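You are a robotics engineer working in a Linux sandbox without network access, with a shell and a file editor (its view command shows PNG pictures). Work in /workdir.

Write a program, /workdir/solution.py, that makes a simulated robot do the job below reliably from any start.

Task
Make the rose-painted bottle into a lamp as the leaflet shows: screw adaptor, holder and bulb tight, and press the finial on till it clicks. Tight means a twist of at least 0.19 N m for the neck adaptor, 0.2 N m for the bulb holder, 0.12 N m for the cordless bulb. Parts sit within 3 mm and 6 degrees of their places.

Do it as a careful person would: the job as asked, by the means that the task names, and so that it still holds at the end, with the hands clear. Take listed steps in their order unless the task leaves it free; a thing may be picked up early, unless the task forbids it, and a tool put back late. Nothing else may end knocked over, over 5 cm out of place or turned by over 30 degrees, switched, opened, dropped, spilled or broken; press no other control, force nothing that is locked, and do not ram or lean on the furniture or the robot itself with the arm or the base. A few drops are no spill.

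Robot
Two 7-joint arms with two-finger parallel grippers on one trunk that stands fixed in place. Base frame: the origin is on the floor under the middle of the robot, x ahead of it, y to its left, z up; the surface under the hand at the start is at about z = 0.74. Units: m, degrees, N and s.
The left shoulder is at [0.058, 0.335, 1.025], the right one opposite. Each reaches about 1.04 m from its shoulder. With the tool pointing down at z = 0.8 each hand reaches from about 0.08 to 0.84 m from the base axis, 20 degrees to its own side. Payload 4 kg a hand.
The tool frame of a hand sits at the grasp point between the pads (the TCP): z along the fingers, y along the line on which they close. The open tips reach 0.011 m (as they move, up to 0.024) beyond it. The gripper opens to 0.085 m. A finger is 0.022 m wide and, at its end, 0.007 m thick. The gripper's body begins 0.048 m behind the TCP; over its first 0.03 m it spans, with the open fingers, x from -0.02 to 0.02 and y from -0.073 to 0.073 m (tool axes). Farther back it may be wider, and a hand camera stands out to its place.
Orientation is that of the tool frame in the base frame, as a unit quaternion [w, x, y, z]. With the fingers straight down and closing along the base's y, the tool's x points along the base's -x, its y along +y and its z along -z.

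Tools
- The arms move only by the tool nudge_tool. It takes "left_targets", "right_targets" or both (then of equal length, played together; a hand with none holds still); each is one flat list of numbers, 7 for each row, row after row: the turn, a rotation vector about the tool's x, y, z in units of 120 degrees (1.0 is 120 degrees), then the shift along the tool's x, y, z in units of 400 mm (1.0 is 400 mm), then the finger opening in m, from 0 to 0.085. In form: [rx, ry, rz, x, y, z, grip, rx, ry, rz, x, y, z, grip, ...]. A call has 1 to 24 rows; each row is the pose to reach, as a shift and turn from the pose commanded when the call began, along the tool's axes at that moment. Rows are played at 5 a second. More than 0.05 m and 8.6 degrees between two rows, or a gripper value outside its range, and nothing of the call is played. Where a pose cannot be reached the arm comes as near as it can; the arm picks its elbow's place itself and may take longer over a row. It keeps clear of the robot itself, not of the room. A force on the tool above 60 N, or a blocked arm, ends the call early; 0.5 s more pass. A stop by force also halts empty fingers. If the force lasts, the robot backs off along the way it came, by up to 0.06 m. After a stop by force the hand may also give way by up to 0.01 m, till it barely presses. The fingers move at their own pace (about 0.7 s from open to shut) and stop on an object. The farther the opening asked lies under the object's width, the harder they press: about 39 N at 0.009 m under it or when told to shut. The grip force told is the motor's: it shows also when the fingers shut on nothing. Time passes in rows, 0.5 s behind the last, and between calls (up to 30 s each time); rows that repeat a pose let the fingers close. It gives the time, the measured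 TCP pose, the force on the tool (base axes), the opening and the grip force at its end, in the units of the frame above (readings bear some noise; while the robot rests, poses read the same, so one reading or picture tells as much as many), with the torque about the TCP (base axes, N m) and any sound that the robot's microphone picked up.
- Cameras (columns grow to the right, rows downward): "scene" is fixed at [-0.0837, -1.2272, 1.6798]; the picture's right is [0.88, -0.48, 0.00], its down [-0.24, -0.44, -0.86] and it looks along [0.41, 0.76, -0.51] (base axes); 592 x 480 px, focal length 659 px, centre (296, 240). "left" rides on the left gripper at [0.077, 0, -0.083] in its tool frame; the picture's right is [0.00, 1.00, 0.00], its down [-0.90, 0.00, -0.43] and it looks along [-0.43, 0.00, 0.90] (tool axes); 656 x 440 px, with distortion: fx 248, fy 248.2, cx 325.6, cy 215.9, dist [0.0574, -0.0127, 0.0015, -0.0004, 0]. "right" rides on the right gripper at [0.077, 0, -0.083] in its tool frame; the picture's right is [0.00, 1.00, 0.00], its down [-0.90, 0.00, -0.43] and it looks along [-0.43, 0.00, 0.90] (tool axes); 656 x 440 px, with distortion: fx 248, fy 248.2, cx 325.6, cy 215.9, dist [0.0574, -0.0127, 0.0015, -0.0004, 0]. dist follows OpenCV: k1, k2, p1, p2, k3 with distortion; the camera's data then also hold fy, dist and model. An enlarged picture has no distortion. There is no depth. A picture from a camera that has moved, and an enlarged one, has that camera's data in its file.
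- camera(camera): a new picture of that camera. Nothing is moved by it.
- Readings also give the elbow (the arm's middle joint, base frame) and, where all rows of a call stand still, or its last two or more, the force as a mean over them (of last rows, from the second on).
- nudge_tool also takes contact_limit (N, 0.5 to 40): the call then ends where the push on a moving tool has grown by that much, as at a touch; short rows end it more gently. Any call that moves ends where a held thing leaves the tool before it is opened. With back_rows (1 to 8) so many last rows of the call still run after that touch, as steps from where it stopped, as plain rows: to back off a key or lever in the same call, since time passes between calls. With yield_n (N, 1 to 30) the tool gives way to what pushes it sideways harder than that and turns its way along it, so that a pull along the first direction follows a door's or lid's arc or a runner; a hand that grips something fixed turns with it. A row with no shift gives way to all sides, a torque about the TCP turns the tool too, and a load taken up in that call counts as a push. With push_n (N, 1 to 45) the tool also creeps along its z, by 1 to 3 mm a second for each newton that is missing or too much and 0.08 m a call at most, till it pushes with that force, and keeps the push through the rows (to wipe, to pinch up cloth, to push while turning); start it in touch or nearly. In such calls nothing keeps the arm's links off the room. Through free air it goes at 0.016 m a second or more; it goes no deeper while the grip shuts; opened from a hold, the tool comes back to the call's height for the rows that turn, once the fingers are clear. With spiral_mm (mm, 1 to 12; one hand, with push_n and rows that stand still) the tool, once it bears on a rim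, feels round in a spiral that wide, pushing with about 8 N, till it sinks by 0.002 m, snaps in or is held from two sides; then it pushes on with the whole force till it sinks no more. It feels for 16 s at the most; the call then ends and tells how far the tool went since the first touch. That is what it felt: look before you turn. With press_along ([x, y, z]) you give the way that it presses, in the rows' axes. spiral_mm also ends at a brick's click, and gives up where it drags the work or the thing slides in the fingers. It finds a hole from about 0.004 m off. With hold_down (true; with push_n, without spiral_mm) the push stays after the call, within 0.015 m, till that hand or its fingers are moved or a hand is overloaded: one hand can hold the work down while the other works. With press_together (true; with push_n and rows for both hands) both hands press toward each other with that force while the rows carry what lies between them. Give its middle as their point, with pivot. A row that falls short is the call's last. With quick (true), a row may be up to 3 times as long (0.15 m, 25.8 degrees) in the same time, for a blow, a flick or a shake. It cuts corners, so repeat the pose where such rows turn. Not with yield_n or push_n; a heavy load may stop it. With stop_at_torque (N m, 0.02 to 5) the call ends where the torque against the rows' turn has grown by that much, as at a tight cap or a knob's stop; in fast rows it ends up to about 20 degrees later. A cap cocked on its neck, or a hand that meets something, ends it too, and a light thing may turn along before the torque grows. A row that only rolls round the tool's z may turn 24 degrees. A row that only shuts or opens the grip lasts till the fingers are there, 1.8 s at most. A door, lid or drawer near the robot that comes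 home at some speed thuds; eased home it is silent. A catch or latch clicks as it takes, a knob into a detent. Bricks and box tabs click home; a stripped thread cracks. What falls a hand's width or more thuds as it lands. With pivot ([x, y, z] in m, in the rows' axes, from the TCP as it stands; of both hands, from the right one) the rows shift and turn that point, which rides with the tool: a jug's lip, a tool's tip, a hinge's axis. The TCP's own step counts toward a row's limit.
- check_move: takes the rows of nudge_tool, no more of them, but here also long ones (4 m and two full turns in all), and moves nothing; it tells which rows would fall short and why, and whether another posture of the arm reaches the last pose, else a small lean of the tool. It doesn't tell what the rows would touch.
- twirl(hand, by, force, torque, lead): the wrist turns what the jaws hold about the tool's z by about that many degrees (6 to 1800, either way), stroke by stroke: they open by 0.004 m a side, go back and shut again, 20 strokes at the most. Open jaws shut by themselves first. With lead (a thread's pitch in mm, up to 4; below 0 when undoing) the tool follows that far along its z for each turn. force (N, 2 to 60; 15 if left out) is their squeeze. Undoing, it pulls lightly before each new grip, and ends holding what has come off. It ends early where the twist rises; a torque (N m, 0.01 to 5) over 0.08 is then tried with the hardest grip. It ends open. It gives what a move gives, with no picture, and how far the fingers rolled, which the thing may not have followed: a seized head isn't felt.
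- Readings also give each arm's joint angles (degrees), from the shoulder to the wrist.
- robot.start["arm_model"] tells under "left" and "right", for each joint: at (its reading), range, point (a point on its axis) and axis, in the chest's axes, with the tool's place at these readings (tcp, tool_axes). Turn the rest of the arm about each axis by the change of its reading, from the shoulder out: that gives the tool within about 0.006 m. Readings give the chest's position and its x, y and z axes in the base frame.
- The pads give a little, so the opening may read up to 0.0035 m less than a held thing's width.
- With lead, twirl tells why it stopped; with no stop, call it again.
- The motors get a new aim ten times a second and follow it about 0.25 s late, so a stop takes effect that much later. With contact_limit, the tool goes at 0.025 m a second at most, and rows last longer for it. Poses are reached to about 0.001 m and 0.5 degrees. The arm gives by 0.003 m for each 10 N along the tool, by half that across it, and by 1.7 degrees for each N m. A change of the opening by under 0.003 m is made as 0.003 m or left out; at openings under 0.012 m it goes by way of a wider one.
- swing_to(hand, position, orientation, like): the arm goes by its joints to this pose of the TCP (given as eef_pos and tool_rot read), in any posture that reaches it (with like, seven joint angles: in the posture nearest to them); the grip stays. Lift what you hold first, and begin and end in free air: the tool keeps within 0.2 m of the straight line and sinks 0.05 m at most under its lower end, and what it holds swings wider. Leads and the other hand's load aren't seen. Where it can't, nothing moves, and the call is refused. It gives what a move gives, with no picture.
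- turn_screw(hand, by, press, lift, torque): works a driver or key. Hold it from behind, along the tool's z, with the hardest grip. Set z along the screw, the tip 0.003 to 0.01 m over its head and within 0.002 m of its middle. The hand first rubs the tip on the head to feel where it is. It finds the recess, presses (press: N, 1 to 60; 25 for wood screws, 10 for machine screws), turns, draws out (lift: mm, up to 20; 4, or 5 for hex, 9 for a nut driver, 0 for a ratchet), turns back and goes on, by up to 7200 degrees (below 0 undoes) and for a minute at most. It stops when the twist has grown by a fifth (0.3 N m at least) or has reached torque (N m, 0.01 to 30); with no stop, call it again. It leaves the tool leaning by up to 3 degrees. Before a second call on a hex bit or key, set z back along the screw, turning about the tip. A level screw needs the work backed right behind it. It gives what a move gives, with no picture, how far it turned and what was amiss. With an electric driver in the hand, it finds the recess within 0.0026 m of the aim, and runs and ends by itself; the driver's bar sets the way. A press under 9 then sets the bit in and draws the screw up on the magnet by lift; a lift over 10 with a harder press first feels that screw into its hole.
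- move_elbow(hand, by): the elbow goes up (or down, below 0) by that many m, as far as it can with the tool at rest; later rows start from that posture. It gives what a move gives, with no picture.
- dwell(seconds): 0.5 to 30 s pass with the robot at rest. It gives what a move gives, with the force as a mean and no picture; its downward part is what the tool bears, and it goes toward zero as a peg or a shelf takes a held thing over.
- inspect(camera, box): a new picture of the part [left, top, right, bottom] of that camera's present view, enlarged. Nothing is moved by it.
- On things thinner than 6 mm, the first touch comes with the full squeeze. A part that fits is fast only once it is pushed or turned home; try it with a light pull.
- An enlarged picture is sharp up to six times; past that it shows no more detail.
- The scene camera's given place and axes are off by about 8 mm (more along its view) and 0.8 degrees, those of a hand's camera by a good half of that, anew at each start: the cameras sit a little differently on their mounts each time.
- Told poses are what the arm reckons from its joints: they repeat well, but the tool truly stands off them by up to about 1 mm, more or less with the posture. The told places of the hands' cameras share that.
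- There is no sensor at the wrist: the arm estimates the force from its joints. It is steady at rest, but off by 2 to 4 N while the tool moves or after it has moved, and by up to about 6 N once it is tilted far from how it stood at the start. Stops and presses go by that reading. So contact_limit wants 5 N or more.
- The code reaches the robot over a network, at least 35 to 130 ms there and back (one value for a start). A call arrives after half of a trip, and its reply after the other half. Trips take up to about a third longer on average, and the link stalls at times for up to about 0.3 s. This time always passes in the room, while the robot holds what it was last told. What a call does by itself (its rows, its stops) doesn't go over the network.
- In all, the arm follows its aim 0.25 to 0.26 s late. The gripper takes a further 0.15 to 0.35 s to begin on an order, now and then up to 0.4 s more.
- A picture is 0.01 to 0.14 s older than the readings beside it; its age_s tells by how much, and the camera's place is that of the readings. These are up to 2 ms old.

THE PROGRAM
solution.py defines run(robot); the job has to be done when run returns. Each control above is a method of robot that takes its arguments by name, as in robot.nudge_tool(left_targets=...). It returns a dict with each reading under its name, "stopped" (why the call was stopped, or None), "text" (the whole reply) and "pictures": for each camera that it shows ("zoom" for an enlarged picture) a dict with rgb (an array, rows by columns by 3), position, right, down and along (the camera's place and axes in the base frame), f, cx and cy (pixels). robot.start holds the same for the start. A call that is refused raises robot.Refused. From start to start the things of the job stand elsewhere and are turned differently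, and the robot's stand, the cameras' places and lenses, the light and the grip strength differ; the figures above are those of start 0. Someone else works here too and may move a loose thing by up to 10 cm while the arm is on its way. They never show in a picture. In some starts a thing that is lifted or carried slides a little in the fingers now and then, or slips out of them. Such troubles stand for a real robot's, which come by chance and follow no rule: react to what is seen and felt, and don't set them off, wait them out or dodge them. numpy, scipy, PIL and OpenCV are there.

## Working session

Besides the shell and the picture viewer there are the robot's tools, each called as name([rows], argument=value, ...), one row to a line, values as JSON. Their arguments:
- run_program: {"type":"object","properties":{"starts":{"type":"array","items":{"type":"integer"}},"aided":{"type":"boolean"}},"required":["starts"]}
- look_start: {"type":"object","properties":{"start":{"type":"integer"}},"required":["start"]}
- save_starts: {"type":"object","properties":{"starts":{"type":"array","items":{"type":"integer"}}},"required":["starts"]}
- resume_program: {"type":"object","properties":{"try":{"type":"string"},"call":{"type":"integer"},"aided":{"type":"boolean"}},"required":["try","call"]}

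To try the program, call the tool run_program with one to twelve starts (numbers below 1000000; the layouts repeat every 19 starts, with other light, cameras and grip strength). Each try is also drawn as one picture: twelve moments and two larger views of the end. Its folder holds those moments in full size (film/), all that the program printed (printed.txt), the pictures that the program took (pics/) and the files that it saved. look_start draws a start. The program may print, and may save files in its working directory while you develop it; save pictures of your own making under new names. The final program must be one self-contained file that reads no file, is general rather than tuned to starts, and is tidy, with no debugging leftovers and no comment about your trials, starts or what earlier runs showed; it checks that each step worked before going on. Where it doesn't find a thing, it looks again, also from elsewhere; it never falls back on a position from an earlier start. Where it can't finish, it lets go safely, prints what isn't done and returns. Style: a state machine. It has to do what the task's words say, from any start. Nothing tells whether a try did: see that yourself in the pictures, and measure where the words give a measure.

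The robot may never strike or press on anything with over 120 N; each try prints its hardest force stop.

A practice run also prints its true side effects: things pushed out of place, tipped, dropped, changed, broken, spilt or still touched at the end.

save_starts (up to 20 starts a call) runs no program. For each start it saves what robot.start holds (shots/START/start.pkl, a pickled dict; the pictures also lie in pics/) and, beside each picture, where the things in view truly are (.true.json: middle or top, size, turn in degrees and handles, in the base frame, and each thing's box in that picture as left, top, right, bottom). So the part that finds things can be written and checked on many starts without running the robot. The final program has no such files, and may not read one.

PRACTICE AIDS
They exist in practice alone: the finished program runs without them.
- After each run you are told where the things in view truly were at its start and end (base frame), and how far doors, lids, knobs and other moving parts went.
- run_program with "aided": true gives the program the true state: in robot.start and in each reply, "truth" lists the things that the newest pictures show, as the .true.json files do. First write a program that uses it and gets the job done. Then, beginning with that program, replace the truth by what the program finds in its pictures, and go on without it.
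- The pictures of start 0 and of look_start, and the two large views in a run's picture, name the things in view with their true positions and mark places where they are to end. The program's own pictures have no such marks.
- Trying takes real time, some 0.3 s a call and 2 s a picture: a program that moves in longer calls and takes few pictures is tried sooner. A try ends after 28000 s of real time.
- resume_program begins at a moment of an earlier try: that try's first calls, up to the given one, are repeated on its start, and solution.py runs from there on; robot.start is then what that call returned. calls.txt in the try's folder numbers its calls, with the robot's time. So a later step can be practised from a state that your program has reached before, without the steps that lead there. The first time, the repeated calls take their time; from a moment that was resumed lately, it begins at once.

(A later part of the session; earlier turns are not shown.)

```bash
cd /workdir && cat src/j_job.py
```

```text
# ---------------------------------------------------------------- the job

class Step:
    """One step of the leaflet: a part, the kind it goes on, its seat there (mm), how far above the seat it begins to enter
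    and comes to rest by itself (mm), the yaws it may have, its thread if it has one, and how far outward (mm) it waits."""

    def __init__(self, kind, on, seat, rise, rest=0.0, yaws=ROUND, thread=None, turn=0, berth=0):
        self.kind, self.on, self.rise, self.rest, self.yaws, self.thread = kind, on, rise * MM, rest * MM, yaws, thread
        self.seat, self.berth = pose(R=rot(UP, turn)) @ pose(np.array(seat) * MM), berth * MM * heading(turn)
        self.highest = self.rest + min(4 * MM, 0.8 * (self.rise - self.rest))


Thread = collections.namedtuple('Thread', 'pitch twist grip')

STEPS = [
    Step(BOTTLE, FOOT, (0, 0, 12), 16),
    Step(ADAPTOR, BOTTLE, (0, 0, 137), 13, 6, thread=Thread(3.0, 0.34, Grip(ADAPTOR, (0, 0, 14), 35, 46, (3.5,), (0,), stand_off=0.075))),
    Step(DISH, ADAPTOR, (0, 0, 17), 63),
    Step(BLACK_BEAD, ADAPTOR, (0, 0, 25.5), 54.5),
    Step(WHITE_BEAD, ADAPTOR, (0, 0, 38.5), 41.5),
    Step(BLACK_BEAD, ADAPTOR, (0, 0, 51.5), 28.5),
    Step(BASE, ADAPTOR, (0, 0, 64.5), 15.5),
    Step(HOLDER, ADAPTOR, (0, 0, 68), 12, 6, thread=Thread(1.5, 0.34, Grip(HOLDER, (0, 0, 26), 30, 41, (8,), (0,)))),
    Step(BULB, HOLDER, (0, 0, 23), 11.8, 8, thread=Thread(2.8, 0.24, Grip(BULB, (0, 0, 35.3), 35, 46, (10,), (0,)))),
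    *(Step(PANEL, BASE, (36.15, 0, 3.5), 14.1, yaws=TWO_WAYS, turn=turn, berth=15) for turn in SQUARE),
    Step(ROOF, BASE, (0, 0, 84.5), 7, yaws=SQUARE),
    Step(FINIAL, ROOF, (0, 0, 33), 8, 1),
]
# The tilts at which each kind may rest on the table, the usual one first.
RESTS = {FOOT: [0], BOTTLE: [0, 90], ROOF: [0, 155], BASE: [0, 180], ADAPTOR: [101, 0], DISH: [0, 180], HOLDER: [0, 90, 180],
         BULB: [72], WHITE_BEAD: [0, 90], BLACK_BEAD: [0, 90], FINIAL: [90, 0], PANEL: [90]}
SURVEY = [(0.42, 0.08), (0.66, 0.1), (0.64, 0.36), (0.4, 0.34)]
STEADY_GRIP = Grip(BOTTLE, (0, 0, 65), 58, 85, (20,), (75, 90), stand_off=0.07)
# The shut fingers wait 12 mm over the finial, with their tips or with their sides.
PRESS_GRIPS = [Grip(FINIAL, (0, 0, 38.2), 0, 0, (1,), (0,), stand_off=0.01), Grip(FINIAL, (0, 0, 48.2), 0, 0, (11,), (90,), stand_off=0.01)]
SHIFT_GRIPS = [Grip(FINIAL, (0, 0, 16), 20, 32, (8,), (tilt,)) for tilt in (0, 45, 70, 90)]
PATIENCE, SETBACKS = 9, 3
SEEN = 0.35


def perched(part, found):
    """Whether a fit shows the roof riding on the panels' edges instead of sitting between them."""
    off = apply(found.pose, part.kind.middle) - part.middle
    return part.kind is ROOF and found.score > SEEN and (off[2] > 3 * MM or norm(off) > 7 * MM)


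class Job:
    """The state machine. Each state is a method that returns the next one."""

    def __init__(self, robot):
        self.robot = robot
        self.world = World([step.kind for step in STEPS] + [FOOT])
        self.arms = [Arm(robot, name, self.world) for name in ('right', 'left')]
        self.arms[0].other, self.arms[1].other = self.arms[::-1]
        self.arm, self.index, self.troubles, self.setbacks, self.missing, self.tried = self.arms[0], 0, 0, 0, None, []

    def run(self):
        state = self.survey
        while state:
            try:
                self.world.settle()
                state = state()
            except (Trouble, self.robot.Refused, ValueError) as trouble:
                print(f'step {self.index + 1}: {trouble}')
                self.troubles += 1
                self.missing = trouble.part if isinstance(trouble, Lost) else self.missing
                state = self.recover if self.troubles < PATIENCE else self.give_up

    @property
    def step(self):
        return STEPS[self.index]

    @property
    def part(self):
        return self.world.parts[self.index]

    @property
    def previous(self):
        return self.world.parts[self.index - 1]

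    @property
    def mate(self):
        return self.first(self.step.on)

    @property
    def berth(self):
        """The shift from over the seat to where the part of this step waits, clear of its neighbours."""
        return self.mate.pose[:3, :3] @ self.step.berth

    def first(self, kind):
        return next(part for part in self.world.parts if part.kind is kind)

    def seats(self, above=2 * MM):
        """The poses that the part of this step may have, a little above where it comes to rest in the lamp."""
        seat = self.mate.pose @ self.step.seat @ along(self.step.rest + above)
        return np.array([seat @ pose(R=rot(UP, yaw)) for yaw in self.step.yaws])

    # States

    def survey(self):
        """Calibrates the hand cameras, and finds board, parts and clutter."""
        world, views = self.world, []
        for arm in self.arms:
            arm.other.park()
            trust, own = 0, []
            for point in self.survey_points(arm):
                own.append(arm.overlook(point, 0.43))
                if trust < 0.88:
                    mount, hue, score = calibrate(arm.shoot((140, 205, 510, 440)), arm.opening)
                    if score > trust:
                        arm.mount, grey, trust = mount, hue, score
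            arm.wood = wood_hue(own, grey)
            for view in own:
                view.camera, view.wood = view.own[0][1] @ arm.mount, arm.wood
            views += own
        board = find_board(views, (0.15, -0.65), (0.9, 0.65))
        if board.score < 0.55:
            raise Trouble('the rack with the panels is not to be seen')
        world.board = board.pose
        for part, slot in zip((part for part in world.parts if part.kind is PANEL), RACK):
            part.pose = world.board @ slot
        for least, kind in itertools.product((0.65, 0.42), RESTS):
            for part in world.parts:
                if part.kind is kind and part.pose is None:
                    self.spot(part, views, RESTS[kind][:2 if kind is BOTTLE else 1], least)
        world.map_clutter(views)
        return self.pick

    def find(self):
        """Looks for a missing part, first round its last place and then all over the table."""
        part, views = self.missing, []
        hint, part.pose = part.hint if part.pose is None else part.middle, None
        arms = sorted((arm for arm in self.arms if not arm.part), key=lambda arm: 0 if hint is None else -arm.side * hint[1])
        if hint is not None:
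            views += self.look_round(arms[0], flat(hint) + TABLE * UP)
            self.spot(part, views, RESTS[part.kind], 0.55, hint)
        for arm in arms:
            if part.pose is None:
                arm.other.park()
                views += [arm.overlook(point, 0.4) for point in self.survey_points(arm)]
                self.spot(part, views, RESTS[part.kind], 0.55 if arm is not arms[-1] else 0.4)
        part.hint = hint
        if part.pose is None:
            raise Trouble(f'the {part.kind.name} is nowhere to be seen')
        self.world.map_clutter(views)
        self.missing = None
        return self.recover

    def find_lamp(self):
        """Measures anew where the lamp stands, by its foot, and looks whether its newest part is still in its place."""
        foot, arm = self.first(FOOT), self.arm.other if self.arm.part else self.arm
        views, loose = self.look_round(arm, foot.middle), World([])
        loose.board, loose.parts = self.world.board, [part for part in self.world.parts if not part.mounted]
        found = search(FOOT, views, loose, foot.middle - 0.22, foot.middle + 0.22, 0)
        if found.score > SEEN:
            self.world.relocate(foot, found.pose)
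            self.world.settle()
        strayed = self.missing is self.previous and self.missing.kind in (BOTTLE, ROOF) and not self.part.mounted
        part, self.missing = self.previous if strayed else self.part, None
        if part.mounted:
            found = self.refit(part, arm.side_views(apply(part.pose, part.kind.skin)))
            if found.score < SEEN:
                self.missing, part.mounted = part, False
            elif perched(part, found):
                part.pose, part.mounted = found.pose, False
        return self.recover

    def pick(self):
        """Looks closely at the part of this step, takes it and lifts it."""
        part = self.part
        for needed in (self.mate, part):
            if needed.pose is None:
                raise Lost(needed)
        way = self.way(self.arms, 0.3)
        arm = self.arm = way.arm
        arm.other.park()
        for _ in range(3):
            arm.set_opening(way.grip.opening)
            planned = part.pose @ way.tool
            self.locate(arm, part, planned @ along(-STAND_OFF), way.q)
            way = self.way([arm], 2.0)
            distance, turn = apart(planned, part.pose @ way.tool)
            if distance < 0.025 and turn < 25 and way.grip.opening == arm.asked:
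                break
        tool = part.pose @ way.tool
        if turn >= 25:
            arm.travel(tool @ along(-STAND_OFF), way.q)
        arm.set_opening(way.grip.opening)
        self.tried.append(tool)
        arm.take(way.grip, tool)
        arm.part, arm.hold, part.pose = part, inv(way.tool), None
        self.lift(arm)
        self.check_hold(arm)
        return self.place

    def place(self):
        """Brings the part over its place, lines it up there and lowers it till it rests."""
        arm, part, step, mate = self.arm, self.part, self.step, self.mate
        arm.other.park()
        q, cost = place_costs(arm, arm.grip, self.seats(5 * MM) @ inv(arm.hold), step.rise + HOVER, True, 0.3)
        if not np.isfinite(cost.min()):
            return self.set_down
        seat, planned = step.seat @ pose(R=rot(UP, step.yaws[cost.argmin()])), arm.hold

        def over(height, aside=np.zeros(3)):
            return shifted(mate.pose @ seat @ along(height) @ inv(arm.hold), aside)

        def height():
            return (inv(mate.pose @ seat) @ arm.pose @ arm.hold)[2, 3]

        sight = self.sight_shade if part.kind is ROOF else self.sight_mate
        aim = sight(arm, over(step.rise + HOVER, self.berth), q[cost.argmin()])
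        arm.move(over(step.rise + HOVER, aim + self.berth))
        self.check_hold(arm, watched=part.kind is BULB or self.troubles > 0)
        distance, turn = apart(planned, arm.hold)
        if (distance > 3 * MM or turn > 6) and not arm.dangles():
            raise Trouble('it slid in the hand')
        if self.berth.any():
            arm.move(over(step.rise + HOVER, aim))
        if arm.feel(over(step.rise + 3 * MM, aim), row=3 * MM) > 2 * MM:
            raise Trouble('it touches too early')
        for aside in aim + self.pecks():
            arm.move(over(step.rise + 3 * MM, aside), within=0.25 * MM)
            arm.feel(over(step.rise - 4 * MM, aside), row=MM)
            print('entry', height() / MM, step.rise / MM, arm.force)  # dev
            if height() < max(step.rise - 2.5 * MM, step.highest):
                break
            arm.move(over(step.rise + 4 * MM, aside))
        else:
            raise Trouble('it does not enter')
        if aim.any():
            arm.move(over(step.rise - 4 * MM, aside - aim))
        if height() > step.rest + 8 * MM:
            arm.feel(over(step.rest + 3 * MM, aside - aim))
        arm.feel(over(step.rest - 4 * MM, aside - aim), row=MM)
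        print('rest', height() / MM, step.rest / MM, arm.force)  # dev
        if not step.rest - 3 * MM < height() < step.highest:
            raise Trouble('it does not go home')
        part.pose, part.mounted = mate.pose @ seat @ along(step.rest), True
        arm.let_go()
        return self.fasten()

    def fasten(self):
        return self.screw if self.step.thread else self.press if self.part.kind is FINIAL else self.check

    def screw(self):
        """Takes the part from above and twirls it tight, while the other hand steadies the bottle."""
        part, (pitch, twist, grip) = self.part, self.step.thread
        way = self.reach_over([grip])
        arm = way.arm
        self.steady(arm.other)
        self.locate(arm, part, part.pose @ way.tool @ along(-0.025), way.q)
        arm.take(grip, part.pose @ way.tool)
        tight = False
        for _ in range(6):
            reply = arm.call('twirl', hand=arm.name, by=1080, force=25, torque=twist, lead=pitch)
            tight = 'twist' in (reply['stopped'] or '') and reply['fingers rolled'] < 45
            if tight:
                break
        arm.let_go()
        arm.other.let_go()
        if not tight:
            raise Trouble('it does not come tight')
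        part.pose = self.mate.pose @ self.step.seat
        return self.check

    def press(self):
        """Presses the finial down with the shut fingertips, harder and harder, till it clicks."""
        part, world = self.part, self.world
        if 'snap' not in world.sounds:
            way = self.reach_over(PRESS_GRIPS)
            arm = way.arm
            self.locate(arm, part, part.pose @ way.tool, way.q)
            over = part.pose @ way.tool
            arm.move(over, within=0.5 * MM)
            arm.feel(shifted(over, -0.02 * UP), row=2 * MM)
            for force in (12, 20, 28, 36, 45):
                if 'snap' not in world.sounds:
                    back = shifted(arm.pose, flat(over[:3, 3] - arm.pose[:3, 3]))
                    arm.play([back] * 10, arm.pose, push_n=force, press_along=(-UP @ over[:3, :3]).tolist())
                    print('press', force, (arm.pose[:3, 3] - over[:3, 3]) / MM, arm.force)  # dev
            arm.move(shifted(over, 0.01 * UP), row=0.005)
        if 'snap' not in world.sounds:
            raise Trouble('it does not click')
        part.pose = self.mate.pose @ self.step.seat
        return self.check

    def check(self):
        """Looks whether the part sits in its place."""
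        part, arm = self.part, self.arm

        def seated(found, below):
            off = apply(inv(part.pose), found.pose[:3, 3])
            print('check', found.score, off / MM, angle(found.pose[:3, 2], UP))  # dev
            return found.score > SEEN and norm(off[:2]) < 4 * MM and -below < off[2] < 3 * MM and angle(found.pose[:3, 2], UP) < 6

        found = self.refit(part, [arm.look(apply(part.pose, part.kind.skin))])
        if not seated(found, 3 * MM):
            found = self.refit(part, self.views(arm, part, arm.pose, arm.q))
            if found.score <= SEEN:
                raise Lost(part)
            if not seated(found, 8 * MM):
                if self.fasten() == self.check:
                    part.pose, part.mounted = found.pose, False
                raise Trouble('it does not sit in its place')
        if part.kind is FINIAL:
            return self.centre
        self.index, self.troubles, self.tried, self.world.sounds = self.index + 1, 0, [], ''
        arm.failures = arm.other.failures = 0
        return self.pick

    def centre(self):
        """The roof has play on the panels: shifts it by the finial till it sits square over the base."""
< truncated lines 314-338 >
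... 20 * MM), self.rests()):
            q, cost = place_costs(arm, arm.grip, shifted(rests, gap * UP) @ inv(arm.hold), LIFT, True, 0.3)
            if np.isfinite(cost.min()):
                break
        else:
            raise Trouble('no way to set it down')
        arm.travel(shifted(rests[cost.argmin()], LIFT * UP) @ inv(arm.hold), q[cost.argmin()])
        arm.feel(shifted(arm.pose, -(LIFT + 0.012) * UP), row=3 * MM)
        part.pose = shifted(rests[cost.argmin()], -2 * MM * UP)
        arm.let_go()
        self.troubles += 1
        return self.recover if self.troubles < PATIENCE else self.give_up

    def step_back(self):
        """Takes up the step before again, since its part has left its place."""
        if self.arm.part:
            return self.set_down
        self.index, self.setbacks, self.tried = self.index - 1, self.setbacks + 1, []
        return self.recover if self.setbacks <= SETBACKS else self.give_up

    def recover(self):
        """Frees the hands, and decides where to go on."""
        if self.world.board is None:
            return self.survey
        for arm in (self.arm, self.arm.other):
            self.withdraw(arm)
        if self.index and not self.previous.mounted:
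            return self.step_back
        if self.missing:
            return self.find_lamp if self.missing.mounted else self.find
        if self.arm.part:
            return self.set_down if self.troubles == 5 and self.part.kind is not PANEL else self.place
        return self.fasten() if self.part.mounted else self.pick

    def give_up(self):
        """Puts down what is in the hand, and tells what is left."""
        for action in (lambda: self.withdraw(self.arm), lambda: self.withdraw(self.arm.other), lambda: self.arm.part and self.set_down()):
            with contextlib.suppress(Trouble, self.robot.Refused, ValueError):
                action()
        print('Not done:', ', '.join(step.kind.name for step in STEPS[self.index:]))
        return self.finish

    def finish(self):
        for arm in self.arms:
            with contextlib.suppress(Trouble, self.robot.Refused):
                arm.park(0.34)

    # Looking

    def survey_points(self, arm):
        """Points of the table to look at; after a trouble they are other ones."""
        jitter = flat(arm.random.uniform(-0.06, 0.06, 3)) * (self.troubles > 0)
        return [np.array([x, y * arm.side, TABLE]) + jitter for x, y in SURVEY]

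    def look_round(self, arm, point):
        """Wide views of the table round a point."""
        arm.other.park()
        views, first = [], arm.random.uniform(0, 120)
        for k in range(3):
            with contextlib.suppress(Trouble):
                views.append(arm.overlook(point + 0.07 * heading(first + 120 * k), 0.3))
        return views

    def spot(self, part, views, tilts, least, near=None):
        """Searches the views for a part, near a point or all over the table."""
        middle, reach = (self.world.board[:3, 3] + 0.045 * X, np.array([0.315, 0.58, 0])) if near is None else (near, 0.2)
        best = Fit(None, least - 0.03)
        if views and part.kind is PANEL:
            best = better(best, search_rack(views, self.world), 0.03)
        for tilt in tilts:
            if views and best.score < 0.75:
                best = better(best, search(part.kind, views, self.world, middle - reach, middle + reach, tilt), 0.03)
        part.pose = best.pose
        if best.pose is not None and part.kind is FOOT:
            part.pose, part.mounted = pose(flat(part.middle) + BOARD_TOP * UP), True
        elif best.pose is not None and part.kind is PANEL and (flat(part.middle - middle) + 0.02 * UP) @ part.pose[:3, 2] < 0:
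            # A panel topples with its top away from where it fell.
            part.pose = turned(part.pose, rot(part.pose[:3, 0], 180), part.middle)

    def views(self, arm, part, base, like, points=None):
        """Two close views of a part from near a tool pose."""
        others, views = self.world.body([part], part.middle), []
        if points is None:
            skin = part.kind.skin
            points = apply(part.pose, skin[skin[:, 2] > part.kind.height - 0.04] if part.mounted and arm.part else skin)
            points = points[clearance(others, points) > -MM]
        points = points[::1 + len(points) // 100]
        for tool in vantages(arm, base, like, points, others):
            arm.travel(tool, like)
            views.append(arm.look(points))
        return views

    def locate(self, arm, part, base, like):
        """Measures a part's pose anew."""
        self.adopt(part, self.refit(part, self.views(arm, part, base, like)))

    def adopt(self, part, found):
        if found.score < SEEN:
            raise Lost(part)
        self.world.relocate(part, found.pose)

    def refit(self, part, views):
        """The best fit of a part near its last pose."""
        kind, start, others = part.kind, part.pose, self.world.body([part], part.middle)
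        if part.mounted:
            lean = 3 if kind in (PANEL, ROOF) else 0.4
            slack, tilt, reach = (2 * MM, 2 * MM, 1.2 * MM), (lean, lean, 5), (0.012, 0.012, 0.003) if kind is ROOF else 6 * MM
            starts = [start @ pose(R=rot(UP, yaw)) for yaw in (range(-42, 45, 6) if kind is BASE else [0])]
            starts += [start @ pose(z * MM * UP, rot(UP, yaw)) for yaw in range(-24, 25, 6) for z in (0, 4, 8) if kind is ROOF]
            starts += [start @ pose(R=rot(Y, a)) for a in (-3, 3) if kind is PANEL]
        else:
            slack, tilt, reach = 4 * MM, 12, (0.012, 0.012, 0)
            starts = [turned(start, rot(axis, a), part.middle) for axis in (X, Y, UP) for a in (-15, 15)] + [start]
        found = match(kind, [start], views, slack, tilt, 3 * MM, others)
        if found.score < 0.7:
            starts = [drawn(kind, T, views, grid(reach, 0.0015), others) for T in starts]
            found = better(found, match(kind, starts, views, slack, tilt, 2 * MM, others), 0.03)
        if not part.mounted and angle(found.pose[:3, 2], UP) < 6:
            upright = turned(found.pose, align(found.pose[:3, 2], UP), apply(found.pose, kind.middle))
            found = better(match(kind, [upright], views, slack, (0.05, 0.05, 5), MM, others), found, 0.04)
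        return found

    def sight_mate(self, arm, base, like):
        """Measures the part that takes the held one, with the other hand's camera if the load blocks the view;
        returns how far aside of the seat to aim."""
        found = self.refit(self.mate, self.views(arm, self.mate, base, like))
        if found.score < SEEN:
            arm.travel(base, like)
            found = self.refit(self.mate, [self.watch(arm)])
        if perched(self.mate, found):
            raise Lost(self.mate)
        self.adopt(self.mate, found)
        return np.zeros(3)

    def sight_shade(self, arm, base, like):
        """Measures the lamp by its bulb and its leaning panels; returns how far aside of the seat their opening is best entered."""
        bulb, panels = self.first(BULB), [part for part in self.world.parts if part.kind is PANEL]
        rims = [apply(panel.pose, PANEL.skin[PANEL.skin[:, 2] > 0.08]) for panel in panels]
        views = self.views(arm, bulb, base, like, np.concatenate(rims + [apply(bulb.pose, BULB.skin[BULB.skin[:, 2] > 0.035])]))
        self.adopt(bulb, self.refit(bulb, views))
        lean, errors = np.zeros(3), []
        for panel in panels:
            found, out = self.refit(panel, views), panel.pose[:3, 0]
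            if found.score > SEEN:
                top = apply(found.pose, 2 * PANEL.middle) - apply(panel.pose, 2 * PANEL.middle)
                lean += out * (out @ top)
                errors.append((top[2], bearing((found.pose @ inv(panel.pose))[:3, 0])))
        print('shade', lean / MM, np.array(errors) * (1000, 1))  # dev
        higher, spin = np.median(errors or [(0, 0)], 0)
        self.world.relocate(self.mate, self.mate.pose @ pose(higher * UP, rot(UP, spin)))
        return lean / 4

    def check_hold(self, arm, watched=False):
        """Measures how the part lies in the hand, since it may have slid. If watched, the other hand's camera helps,
        and the part that takes the held one ties the frames of the two arms together."""
        views = []
        if watched and not arm.dropped():
            with contextlib.suppress(Trouble):
                view = self.watch(arm)
                found = self.refit(self.mate, [view])
                if found.score > SEEN:
                    off, ray = self.mate.middle - apply(found.pose, self.mate.kind.middle), unit(self.mate.middle - view.camera[:3, 3])
                    view.camera = inv(arm.pose) @ shifted(view.camera, off - ray * (ray @ off))
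                    view.own = hand_solids(arm.opening) + moved(self.world.body(near=self.mate.middle), inv(arm.pose))
                    views.append(view)
        views.append(arm.look_at_load())
        arm.heed()
        found = match_load(arm.part.kind, arm.hold, views)
        if found.score < SEEN:
            raise Trouble('it is not seen in the hand')
        arm.hold = found.pose

    def watch(self, arm):
        """The other hand's view, from the side, of the held part and of the part that takes it."""
        mate, skin, held = self.mate, arm.part.kind.skin, arm.pose @ arm.hold
        end = apply(held, skin[skin[:, 2] < 0.02])
        screens = moved(hand_solids(arm.opening), arm.pose) + self.world.body(near=mate.middle)
        arm.other.face(end.mean(0), Arm.SIDE_RAYS, [
            8 * hidden(screens, end, end.mean(0) - ray).mean() - 4 * (unit(flat(ray)) @ arm.pose[:3, 1]) ** 2 for ray in Arm.SIDE_RAYS])
        view = arm.other.look(np.concatenate([apply(held, skin), apply(mate.pose, mate.kind.skin)]))
        view.own += moved(arm.own(), arm.pose)
        return view

    # Handling

    def rests(self):
        """For each way in which the part of this step may rest, the most upright first: its poses on free places of the board.
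        A held part may at last be put down as it hangs."""
        kind, spots = self.part.kind, self.world.free_spots(self.mate.middle)
        if kind is PANEL:
            yield np.array([self.world.board @ RACK[self.index % 4 - 1] @ pose(2 * MM * UP, rot(UP, yaw)) for yaw in TWO_WAYS])
        for tilt in sorted(RESTS[kind]):
            leans = [rot(UP, a) @ rot(Y, tilt) for a in range(0, 360 if tilt else 90, 45)]
            yield np.array([resting(kind, lean @ rot(UP, yaw), spot, BOARD_TOP + 2 * MM)
                            for spot in spots for lean in leans for yaw in self.step.yaws])
        if self.arm.part:
            hanging = DOWN @ self.arm.hold[:3, :3]
            yield np.array([resting(kind, rot(UP, yaw) @ hanging, spot, BOARD_TOP + 2 * MM) for spot in spots for yaw in ROUND])

    def way(self, arms, haste):
        """The best way to bring the part of this step to the lamp, or else to a free place on the way there."""
        goals = itertools.chain([(self.seats(), self.step.rise)], ((rests, 0) for rests in self.rests() if self.troubles))
        for seats, rise in goals:
            way = best_way(arms, self.part, seats, rise + HOVER, haste, self.tried)
            if way.arm:
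                return way
        raise Lost(self.part)

    def lift(self, arm):
        """Lifts the held part straight up, clear of the table or of its place in the lamp."""
        below = apply(inv(self.seats(0)[0]), (arm.pose @ arm.hold)[:3, 3])
        at_lamp = norm(below[:2]) < 0.02
        rise = self.step.rise + HOVER - self.step.rest - below[2] if at_lamp else LIFT
        arm.move(shifted(arm.pose, max(rise, 0) * UP), row=0.015)
        if at_lamp and self.berth.any():
            arm.move(shifted(arm.pose, self.berth))

    def pecks(self):
        """Shifts at which to try to enter a part; the more trouble it gave, the wider they are."""
        ring = [0.8 * MM * (1 + self.troubles // 4) * heading(a + 45 * self.troubles) for a in SQUARE]
        return np.array([np.zeros(3)] + ring * (self.troubles > 1)) @ self.mate.pose[:3, :3].T

    def withdraw(self, arm):
        """Draws a hand back from what it touches, with its part if it still has it."""
        if arm.dropped():
            part, T, seats = arm.part, arm.pose @ arm.hold, self.seats(0)
            arm.let_go()
            part.hint = T[:3, 3]
            if norm(flat(T[:3, 3] - seats[0, :3, 3])) < 5 * MM:
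                part.pose, part.mounted = min(seats, key=lambda seat: apart(seat, T)[1]), True
            else:
                self.missing = part
        elif arm.part:
            if arm.room(apply(arm.pose @ arm.hold, arm.part.kind.skin), 0, False).min() < 5 * MM:
                self.lift(arm)
        elif arm.grip:
            arm.let_go()

    def reach_over(self, grips):
        """Brings the better hand before one of the grasps of this step's mounted part; at the end of its reach it leans a little."""
        part, ways = self.part, []
        for arm, grip, lean in itertools.product(self.arms, grips, (0, 2, 4, 6)):
            hinge = np.cross(part.middle - arm.chain.shoulder, UP) @ part.pose[:3, :3]
            tools = turned(np.eye(4), rot(hinge, lean), grip.point) @ grip.choices[0][:, 0]
            q, cost = place_costs(arm, grip, part.pose @ tools, grip.stand_off - 0.02, haste=0.3, without=[part])
            sweep = (part.pose @ tools)[:, :3, :3] @ heading(75)
            cost = cost + lean + (arm is not self.arm) + np.abs(q[:, 6]) / 200 - 0.4 * arm.side * sweep[:, 1]
            ways.append(Way(cost.min(), arm, grip, tools[cost.argmin()], q[cost.argmin()]))
        way = min(ways, key=lambda way: way.cost)
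        if not np.isfinite(way.cost):
            raise Trouble('no hand reaches over it')
        self.arm = way.arm
        way.arm.other.park()
        way.arm.set_opening(way.grip.opening)
        way.arm.travel(shifted(part.pose @ way.tool, way.grip.stand_off * UP), way.q)
        return way

    def steady(self, arm):
        """Holds the bottle from the side, so that it cannot turn or tip."""
        bottle, grip = self.first(BOTTLE), STEADY_GRIP
        tools = bottle.pose @ grip.choices[0].reshape(-1, 4, 4)
        q, cost = arm.postures(np.stack([tools @ along(-grip.stand_off), tools], 1))
        cost = cost + hand_cost(self.world, tools, grip, [bottle]) + np.tile(grip.choices[1], len(ROUND))
        cost = cost + 1.5 * (1 + arm.side * tools[:, 1, 2]) - 3 * tools[:, 2, 2]
        if not np.isfinite(cost.min()):
            raise Trouble('no way to steady the bottle')
        tool = tools[cost.argmin()]
        arm.set_opening(WIDE)
        found = self.refit(bottle, self.views(arm, bottle, tool @ along(-grip.stand_off), q[cost.argmin()]))
        if found.score < SEEN:
            raise Lost(bottle)
        arm.take(grip, shifted(tool, flat(apply(found.pose, grip.point) - apply(bottle.pose, grip.point))))


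def run(robot):
    Job(robot).run()
```

```bash
cd /workdir && cat src/d_vision.py | sed -n 60,190p; grep -n "def drawn" -A25 src/e_find.py; grep -n "def grid" -A8 src/*.py; nproc
```

```text
        local = apply(inv(self.camera), points)
        return self.centre + self.f * local[..., :2] / np.maximum(local[..., 2:], 1e-3)

    def within(self, pixels, border=3):
        return ((pixels > border) & (pixels < self.size - 1 - border)).all(-1)


def sample(image, pixels):
    """An image's values at the pixels; those of an 8-bit image are scaled to run from 0 to 1."""
    pixels = np.asarray(pixels, np.float32)
    count = pixels.size // 2
    rows = np.resize(pixels, (count // 256 + 1, 256, 2))
    found = cv2.remap(image, rows, None, cv2.INTER_LINEAR, borderMode=cv2.BORDER_REPLICATE)
    found = found / np.float32(255) if image.dtype == np.uint8 else found
    return found.reshape((-1,) + image.shape[2:])[:count].reshape(pixels.shape[:-1] + image.shape[2:])


def contour(body, view, others, count):
    """Points along the visible edges of a body, their outward normals in the picture, and which bound the outline."""
    eye, parts = view.camera[:3, 3], []
    for solid, T in body:
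        a, b, out, rim = solid.edges(apply(inv(T), eye))
        parts.append((apply(T, a), apply(T, b), out @ T[:3, :3].T, rim))
    a, b, out, rim = (np.concatenate(column) for column in zip(*parts))
    span = view.project(b) - view.project(a)
    length = norm(span) * (view.within(view.project(a), -200) | view.within(view.project(b), -200))
    ends = np.cumsum(length)
    for tried in (count, 3 * count):
        stations = np.arange(0.5, min(tried, ends[-1] / 2)) * max(ends[-1] / tried, 2)
        k = np.minimum(np.searchsorted(ends, stations), len(ends) - 1)
        points = b[k] + (a - b)[k] * ((ends[k] - stations) / np.maximum(length[k], 1e-9))[:, None]
        pixels = view.project(points)
        keep = view.within(pixels)
        keep[keep] = ~hidden(body + view.own + list(others), points[keep], eye)
        if keep.sum() > count / 3:
            break
    normals = unit(span[k][:, ::-1] * (1, -1))
    normals *= np.copysign(1, ((view.project(points + 1e-4 * out[k]) - pixels) * normals).sum(-1))[:, None]
    return points[keep], normals[keep], rim[k][keep]


def find_edges(view, pixels, normals, reach, tone=None):
    """For each point the offset (pixels) along its normal to the likeliest edge, and that edge's strength (0 to 1).
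    With a tone map, an edge counts more where the part's own colour ends at it."""
    step = np.maximum(reach / 5, 0.7)[:, None]
    offsets = np.arange(-13, 14) * step
    side = (normals[:, ::-1] * (1, -1))[:, None, None] * np.array([-1.5, 0, 1.5])[:, None]
    spots = (pixels[:, None] + offsets[..., None] * normals[:, None])[:, :, None] + side
    line = sample(view.features, spots).mean(2)
    slope = norm(line[:, 2:] - line[:, :-2]) / np.minimum(2 * step, 3)
    left, middle, right = slope[:, :-2], slope[:, 1:-1], slope[:, 2:]
    strength = middle ** 2 / (middle ** 2 + 0.022 ** 2) * ((middle >= left) & (middle >= right))
    liking = strength * (1 + 0.15 * np.log(middle / 0.022 + 1))
    if tone is not None:
        own = sample(tone[0], spots[:, :, 1])
        liking = liking * np.where(tone[1][:, None], 0.3 + np.clip(own[:, :-4] - own[:, 4:], -0.2, 0.7), 1)
    offsets = offsets[:, 2:-2] + step * np.clip(0.5 * (left - right) / np.minimum(left + right - 2 * middle, -1e-9), -1, 1)
    best = (liking * np.exp(-0.5 * (offsets / reach[:, None]) ** 2)).argmax(1)
    rows = np.arange(len(best))
    return offsets[rows, best], strength[rows, best]


def edge_support(view, pixels, normals, blur):
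    """How strongly the picture has an edge across each normal near each pixel (0 to 1), to within blur pixels."""
    level = max(0, int(np.log2(max(blur, 1))))
    if level not in view.slopes:
        small = cv2.resize(view.features, None, fx=0.5 ** level, fy=0.5 ** level, interpolation=cv2.INTER_AREA)
        gx, gy = (cv2.Sobel(small, cv2.CV_32F, *d) / 8 for d in ((1, 0), (0, 1)))
        tensor = np.dstack([(gx * gx).sum(-1), (gx * gy).sum(-1), (gy * gy).sum(-1)])
        view.slopes[level] = tensor / (tensor[..., :1] + tensor[..., 2:] + 0.03 ** 2)
    xx, xy, yy = np.moveaxis(sample(view.slopes[level], (pixels + 0.5) * 0.5 ** level - 0.5), -1, 0)
    u, v = normals[..., 0], normals[..., 1]
    return np.maximum((xx - yy) * (u * u - v * v) + 4 * xy * u * v, 0) * view.within(pixels)


def scan(body, start, view, shifts, blur, others=(), count=70):
    """The support of a body's edges in a view for each shift of its pose; blur is the shifts' spacing (m)."""
    points, normals, _ = contour(moved(body, start), view, others, count)
    if len(points) < 8:
        return np.zeros(len(shifts))
    scale = view.f / apply(inv(view.camera), points)[:, 2].mean()
    return edge_support(view, view.project(points + shifts[:, None]), normals, blur * scale).mean(-1)


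class Fit:
    """A fitted pose, the share of the expected outline that was found on edges, and the number of outline points."""

    def __init__(self, T, score=0.0, points=0):
        self.pose, self.score, self.points = T, score, points


def fit(body, start, views, slack, tilt, reach=3 * MM, others=(), colour=None, about=(0, 0, 0), count=200, passes=7, tied=False):
    """Fits the pose of a body to the edges in the views. The pose may leave the start by about slack (m, along
    the base axes) and tilt (degrees, about them); reach is how far off the edges may be at first.
    Among several views each camera may be off by a little, more so if they are from unlike postures and not tied together;
    and the whole outline may look a little swollen or shrunk."""
    T, n = start, len(views)
    alike = tied or max(apart(views[0].camera, view.camera)[1] for view in views) < 20
    play = np.full(3 * n, 1e-6 if n == 1 else NEAR_PLAY if alike else FAR_PLAY)
    prior = np.diag(1 / np.concatenate([np.broadcast_to(slack, 3), np.radians(np.broadcast_to(tilt, 3)), play, [SWELL]]) ** 2)
    offsets = np.zeros((n, 3))
    for turn in range(passes):
        centre, rows = apply(T, about), []
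        for k, view in enumerate(views):
            points, normals, rim = contour(moved(body, shifted(T, offsets[k])), view, others, count)
            if len(points) < 6:
                continue
            local = apply(inv(view.camera), points)
            scale = view.f / local[:, 2]
            fine = np.maximum(1.2, 0.25 * MM * scale)
            width = fine * np.maximum(reach * scale / fine, 1) ** max(1 - turn / (passes - 2), 0)
            gap, strength = find_edges(view, view.project(points), normals, width, colour and (view.tones[colour], rim))
            lever = np.c_[normals, -(normals * local[:, :2]).sum(1) / local[:, 2]] @ view.camera[:3, :3].T * scale[:, None]
            rows.append(np.c_[lever, np.cross(points - centre, lever), np.kron(np.eye(n)[k], lever), rim * scale,
                              gap, strength * np.where(rim, 1, 0.6), width, fine, rim])
        if not rows:
            return Fit(T)
        rows = np.concatenate(rows)
        J, (gap, strength, width, fine, rim) = rows[:, :-5], rows[:, -5:].T
        drift = np.r_[centre - apply(start, about), np.radians(rotvec(T[:3, :3] @ start[:3, :3].T)), offsets.ravel(), 0]
        step = np.zeros(len(prior))
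        for narrow in (1.0, 0.6, 0.4):
            weight = strength / (1 + ((gap - J @ step) / (narrow * width)) ** 2) ** 2 / (2 * width * fine)
            H = J.T @ (J * weight[:, None]) + prior
            step = np.linalg.solve(H, J.T @ (weight * gap) - prior @ drift)
        T = shifted(turned(T, rot(step[3:6], np.degrees(norm(step[3:6]))), centre), step[:3])
        offsets = offsets + step[6:-1].reshape(n, 3)
    score = (rim * strength * np.exp(-0.5 * ((gap - J @ step) / fine) ** 2)).sum() / max(rim.sum(), 1)
    return Fit(T, float(score), int(rim.sum()))


83:def drawn(kind, start, views, shifts, others=()):
84-    """The starting pose, after that one of the shifts which puts most of the part's edges on edges in the views."""
85-    return shifted(start, shifts[sum(scan(kind.body, start, view, shifts, 1.5 * MM, others) for view in views).argmax()])
86-
87-
88-def match(kind, starts, views, slack, tilt, reach, others=(), held=False):
89-    """The best fit of a part from several starting poses. Its score includes the match of colour, unless the fingers shade it."""
90-    def attempt(start, **effort):
91-        found = fit(kind.body, start, views, slack, tilt, colour=kind.colour, others=others, about=kind.middle, tied=held, **effort)
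92-        found.score *= ramp(found.points, 5, 25) * (held or ramp(colour_match(kind, found.pose, views, others)[0], -0.2, 0.65))
93-        return found
94-    if len(starts) > 2:
95-        rough = sorted((attempt(start, reach=reach, count=70, passes=5) for start in starts), key=lambda f: -f.score)
96-        starts, reach = [f.pose for f in rough[:2 + len(starts) // 15]], reach / 2
97-    return max((attempt(start, reach=reach, passes=8) for start in starts), key=lambda f: f.score)
98-
99-
100-def better(usual, other, margin):
101-    """The usual fit, unless the other one scores more by a margin."""
102-    return other if other.score > usual.score + margin else usual
103-
104-
105-def match_load(kind, hold, views):
106-    """The best fit of a pinched part. It may have slid between the pads; that it has swung, or rolled if it is round,
107-    shows only if there is a view from the side too."""
108-    found, across = match(kind, [hold], views, 0.7 * MM, (1, 2, 1), 0.6 * MM, held=True), np.cross(Y, hold[:3, 2])
src/a_math.py:123:def grid(reach, step):
src/a_math.py-124-    """Shifts (n, 3) within the reach along each axis, a step apart."""
src/a_math.py-125-    axes = [np.arange(-np.floor(r / s), np.floor(r / s) + 1) * s for r, s in zip(np.broadcast_to(reach, 3), np.broadcast_to(step, 3))]
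src/a_math.py-126-    return np.stack(np.meshgrid(*axes), -1).reshape(-1, 3)
src/a_math.py-127-
src/a_math.py-128-
src/a_math.py-129-def apart(A, B):
src/a_math.py-130-    """Distance (m) and angle (degrees) between two poses."""
src/a_math.py-131-    return norm(A[:3, 3] - B[:3, 3]), norm(rotvec(A[:3, :3].T @ B[:3, :3]))
2
```

```bash
cd /workdir && sed -n 310,342p src/j_job.py; cat dev/exp_roof.py
```

```text
        return self.pick

    def centre(self):
        """The roof has play on the panels: shifts it by the finial till it sits square over the base."""
        arm, finial, roof, base = self.arm, self.part, self.mate, self.first(BASE)
        views = arm.side_views(np.concatenate([apply(part.pose, part.kind.skin) for part in (base, roof)]))
        self.adopt(base, self.refit(base, views))
        found = self.refit(roof, views)
        if found.score < SEEN:
            raise Lost(roof)
        off, spin = flat(apply(found.pose, ROOF.middle) - roof.middle), bearing((found.pose @ inv(roof.pose))[:3, 0])
        print('roof off', off / MM, spin)  # dev
        if norm(off) < 1.3 * MM and abs(spin) < 3:
            return self.finish
        self.adopt(roof, found)
        way = self.reach_over(SHIFT_GRIPS)
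        arm = way.arm
        self.locate(arm, roof, finial.pose @ way.tool @ along(-STAND_OFF), way.q)
        arm.take(way.grip, finial.pose @ way.tool)
        arm.move(shifted(turned(finial.pose @ way.tool, rot(UP, -spin), finial.middle), 0.5 * MM * UP - off), within=0.3 * MM, row=MM)
        arm.let_go()
        self.troubles += 1
        return self.centre if self.troubles < PATIENCE else self.give_up

    def set_down(self):
        """Puts the part on a free place of the board, to be taken anew. Where the fingers stand out below it, they touch first."""
        arm, part = self.arm, self.arm.part
        arm.other.park()
        for gap, rests in itertools.product((0, 6 * MM, 12 * MM, 20 * MM), self.rests()):
            q, cost = place_costs(arm, arm.grip, shifted(rests, gap * UP) @ inv(arm.hold), LIFT, True, 0.3)
            if np.isfinite(cost.min()):
                break
        else:
def experiment(job):
    arm, roof = job.arms[1], job.first(ROOF)
    arm.look()
    grip = [g for g in GRIPS if g.kind is ROOF][0]
    arm.set_opening(grip.opening)
    tool = arm.pose @ along(STAND_OFF)
    arm.take(grip, tool)
    goal = shifted(turned(tool, rot(UP, 10), roof.middle), np.array([-6, 6, 1.5]) * MM)
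    arm.move(shifted(tool, 4 * MM * UP)); arm.move(shifted(goal, 3 * MM * UP)); arm.move(goal)
    arm.let_go()
    return 'go on'
```

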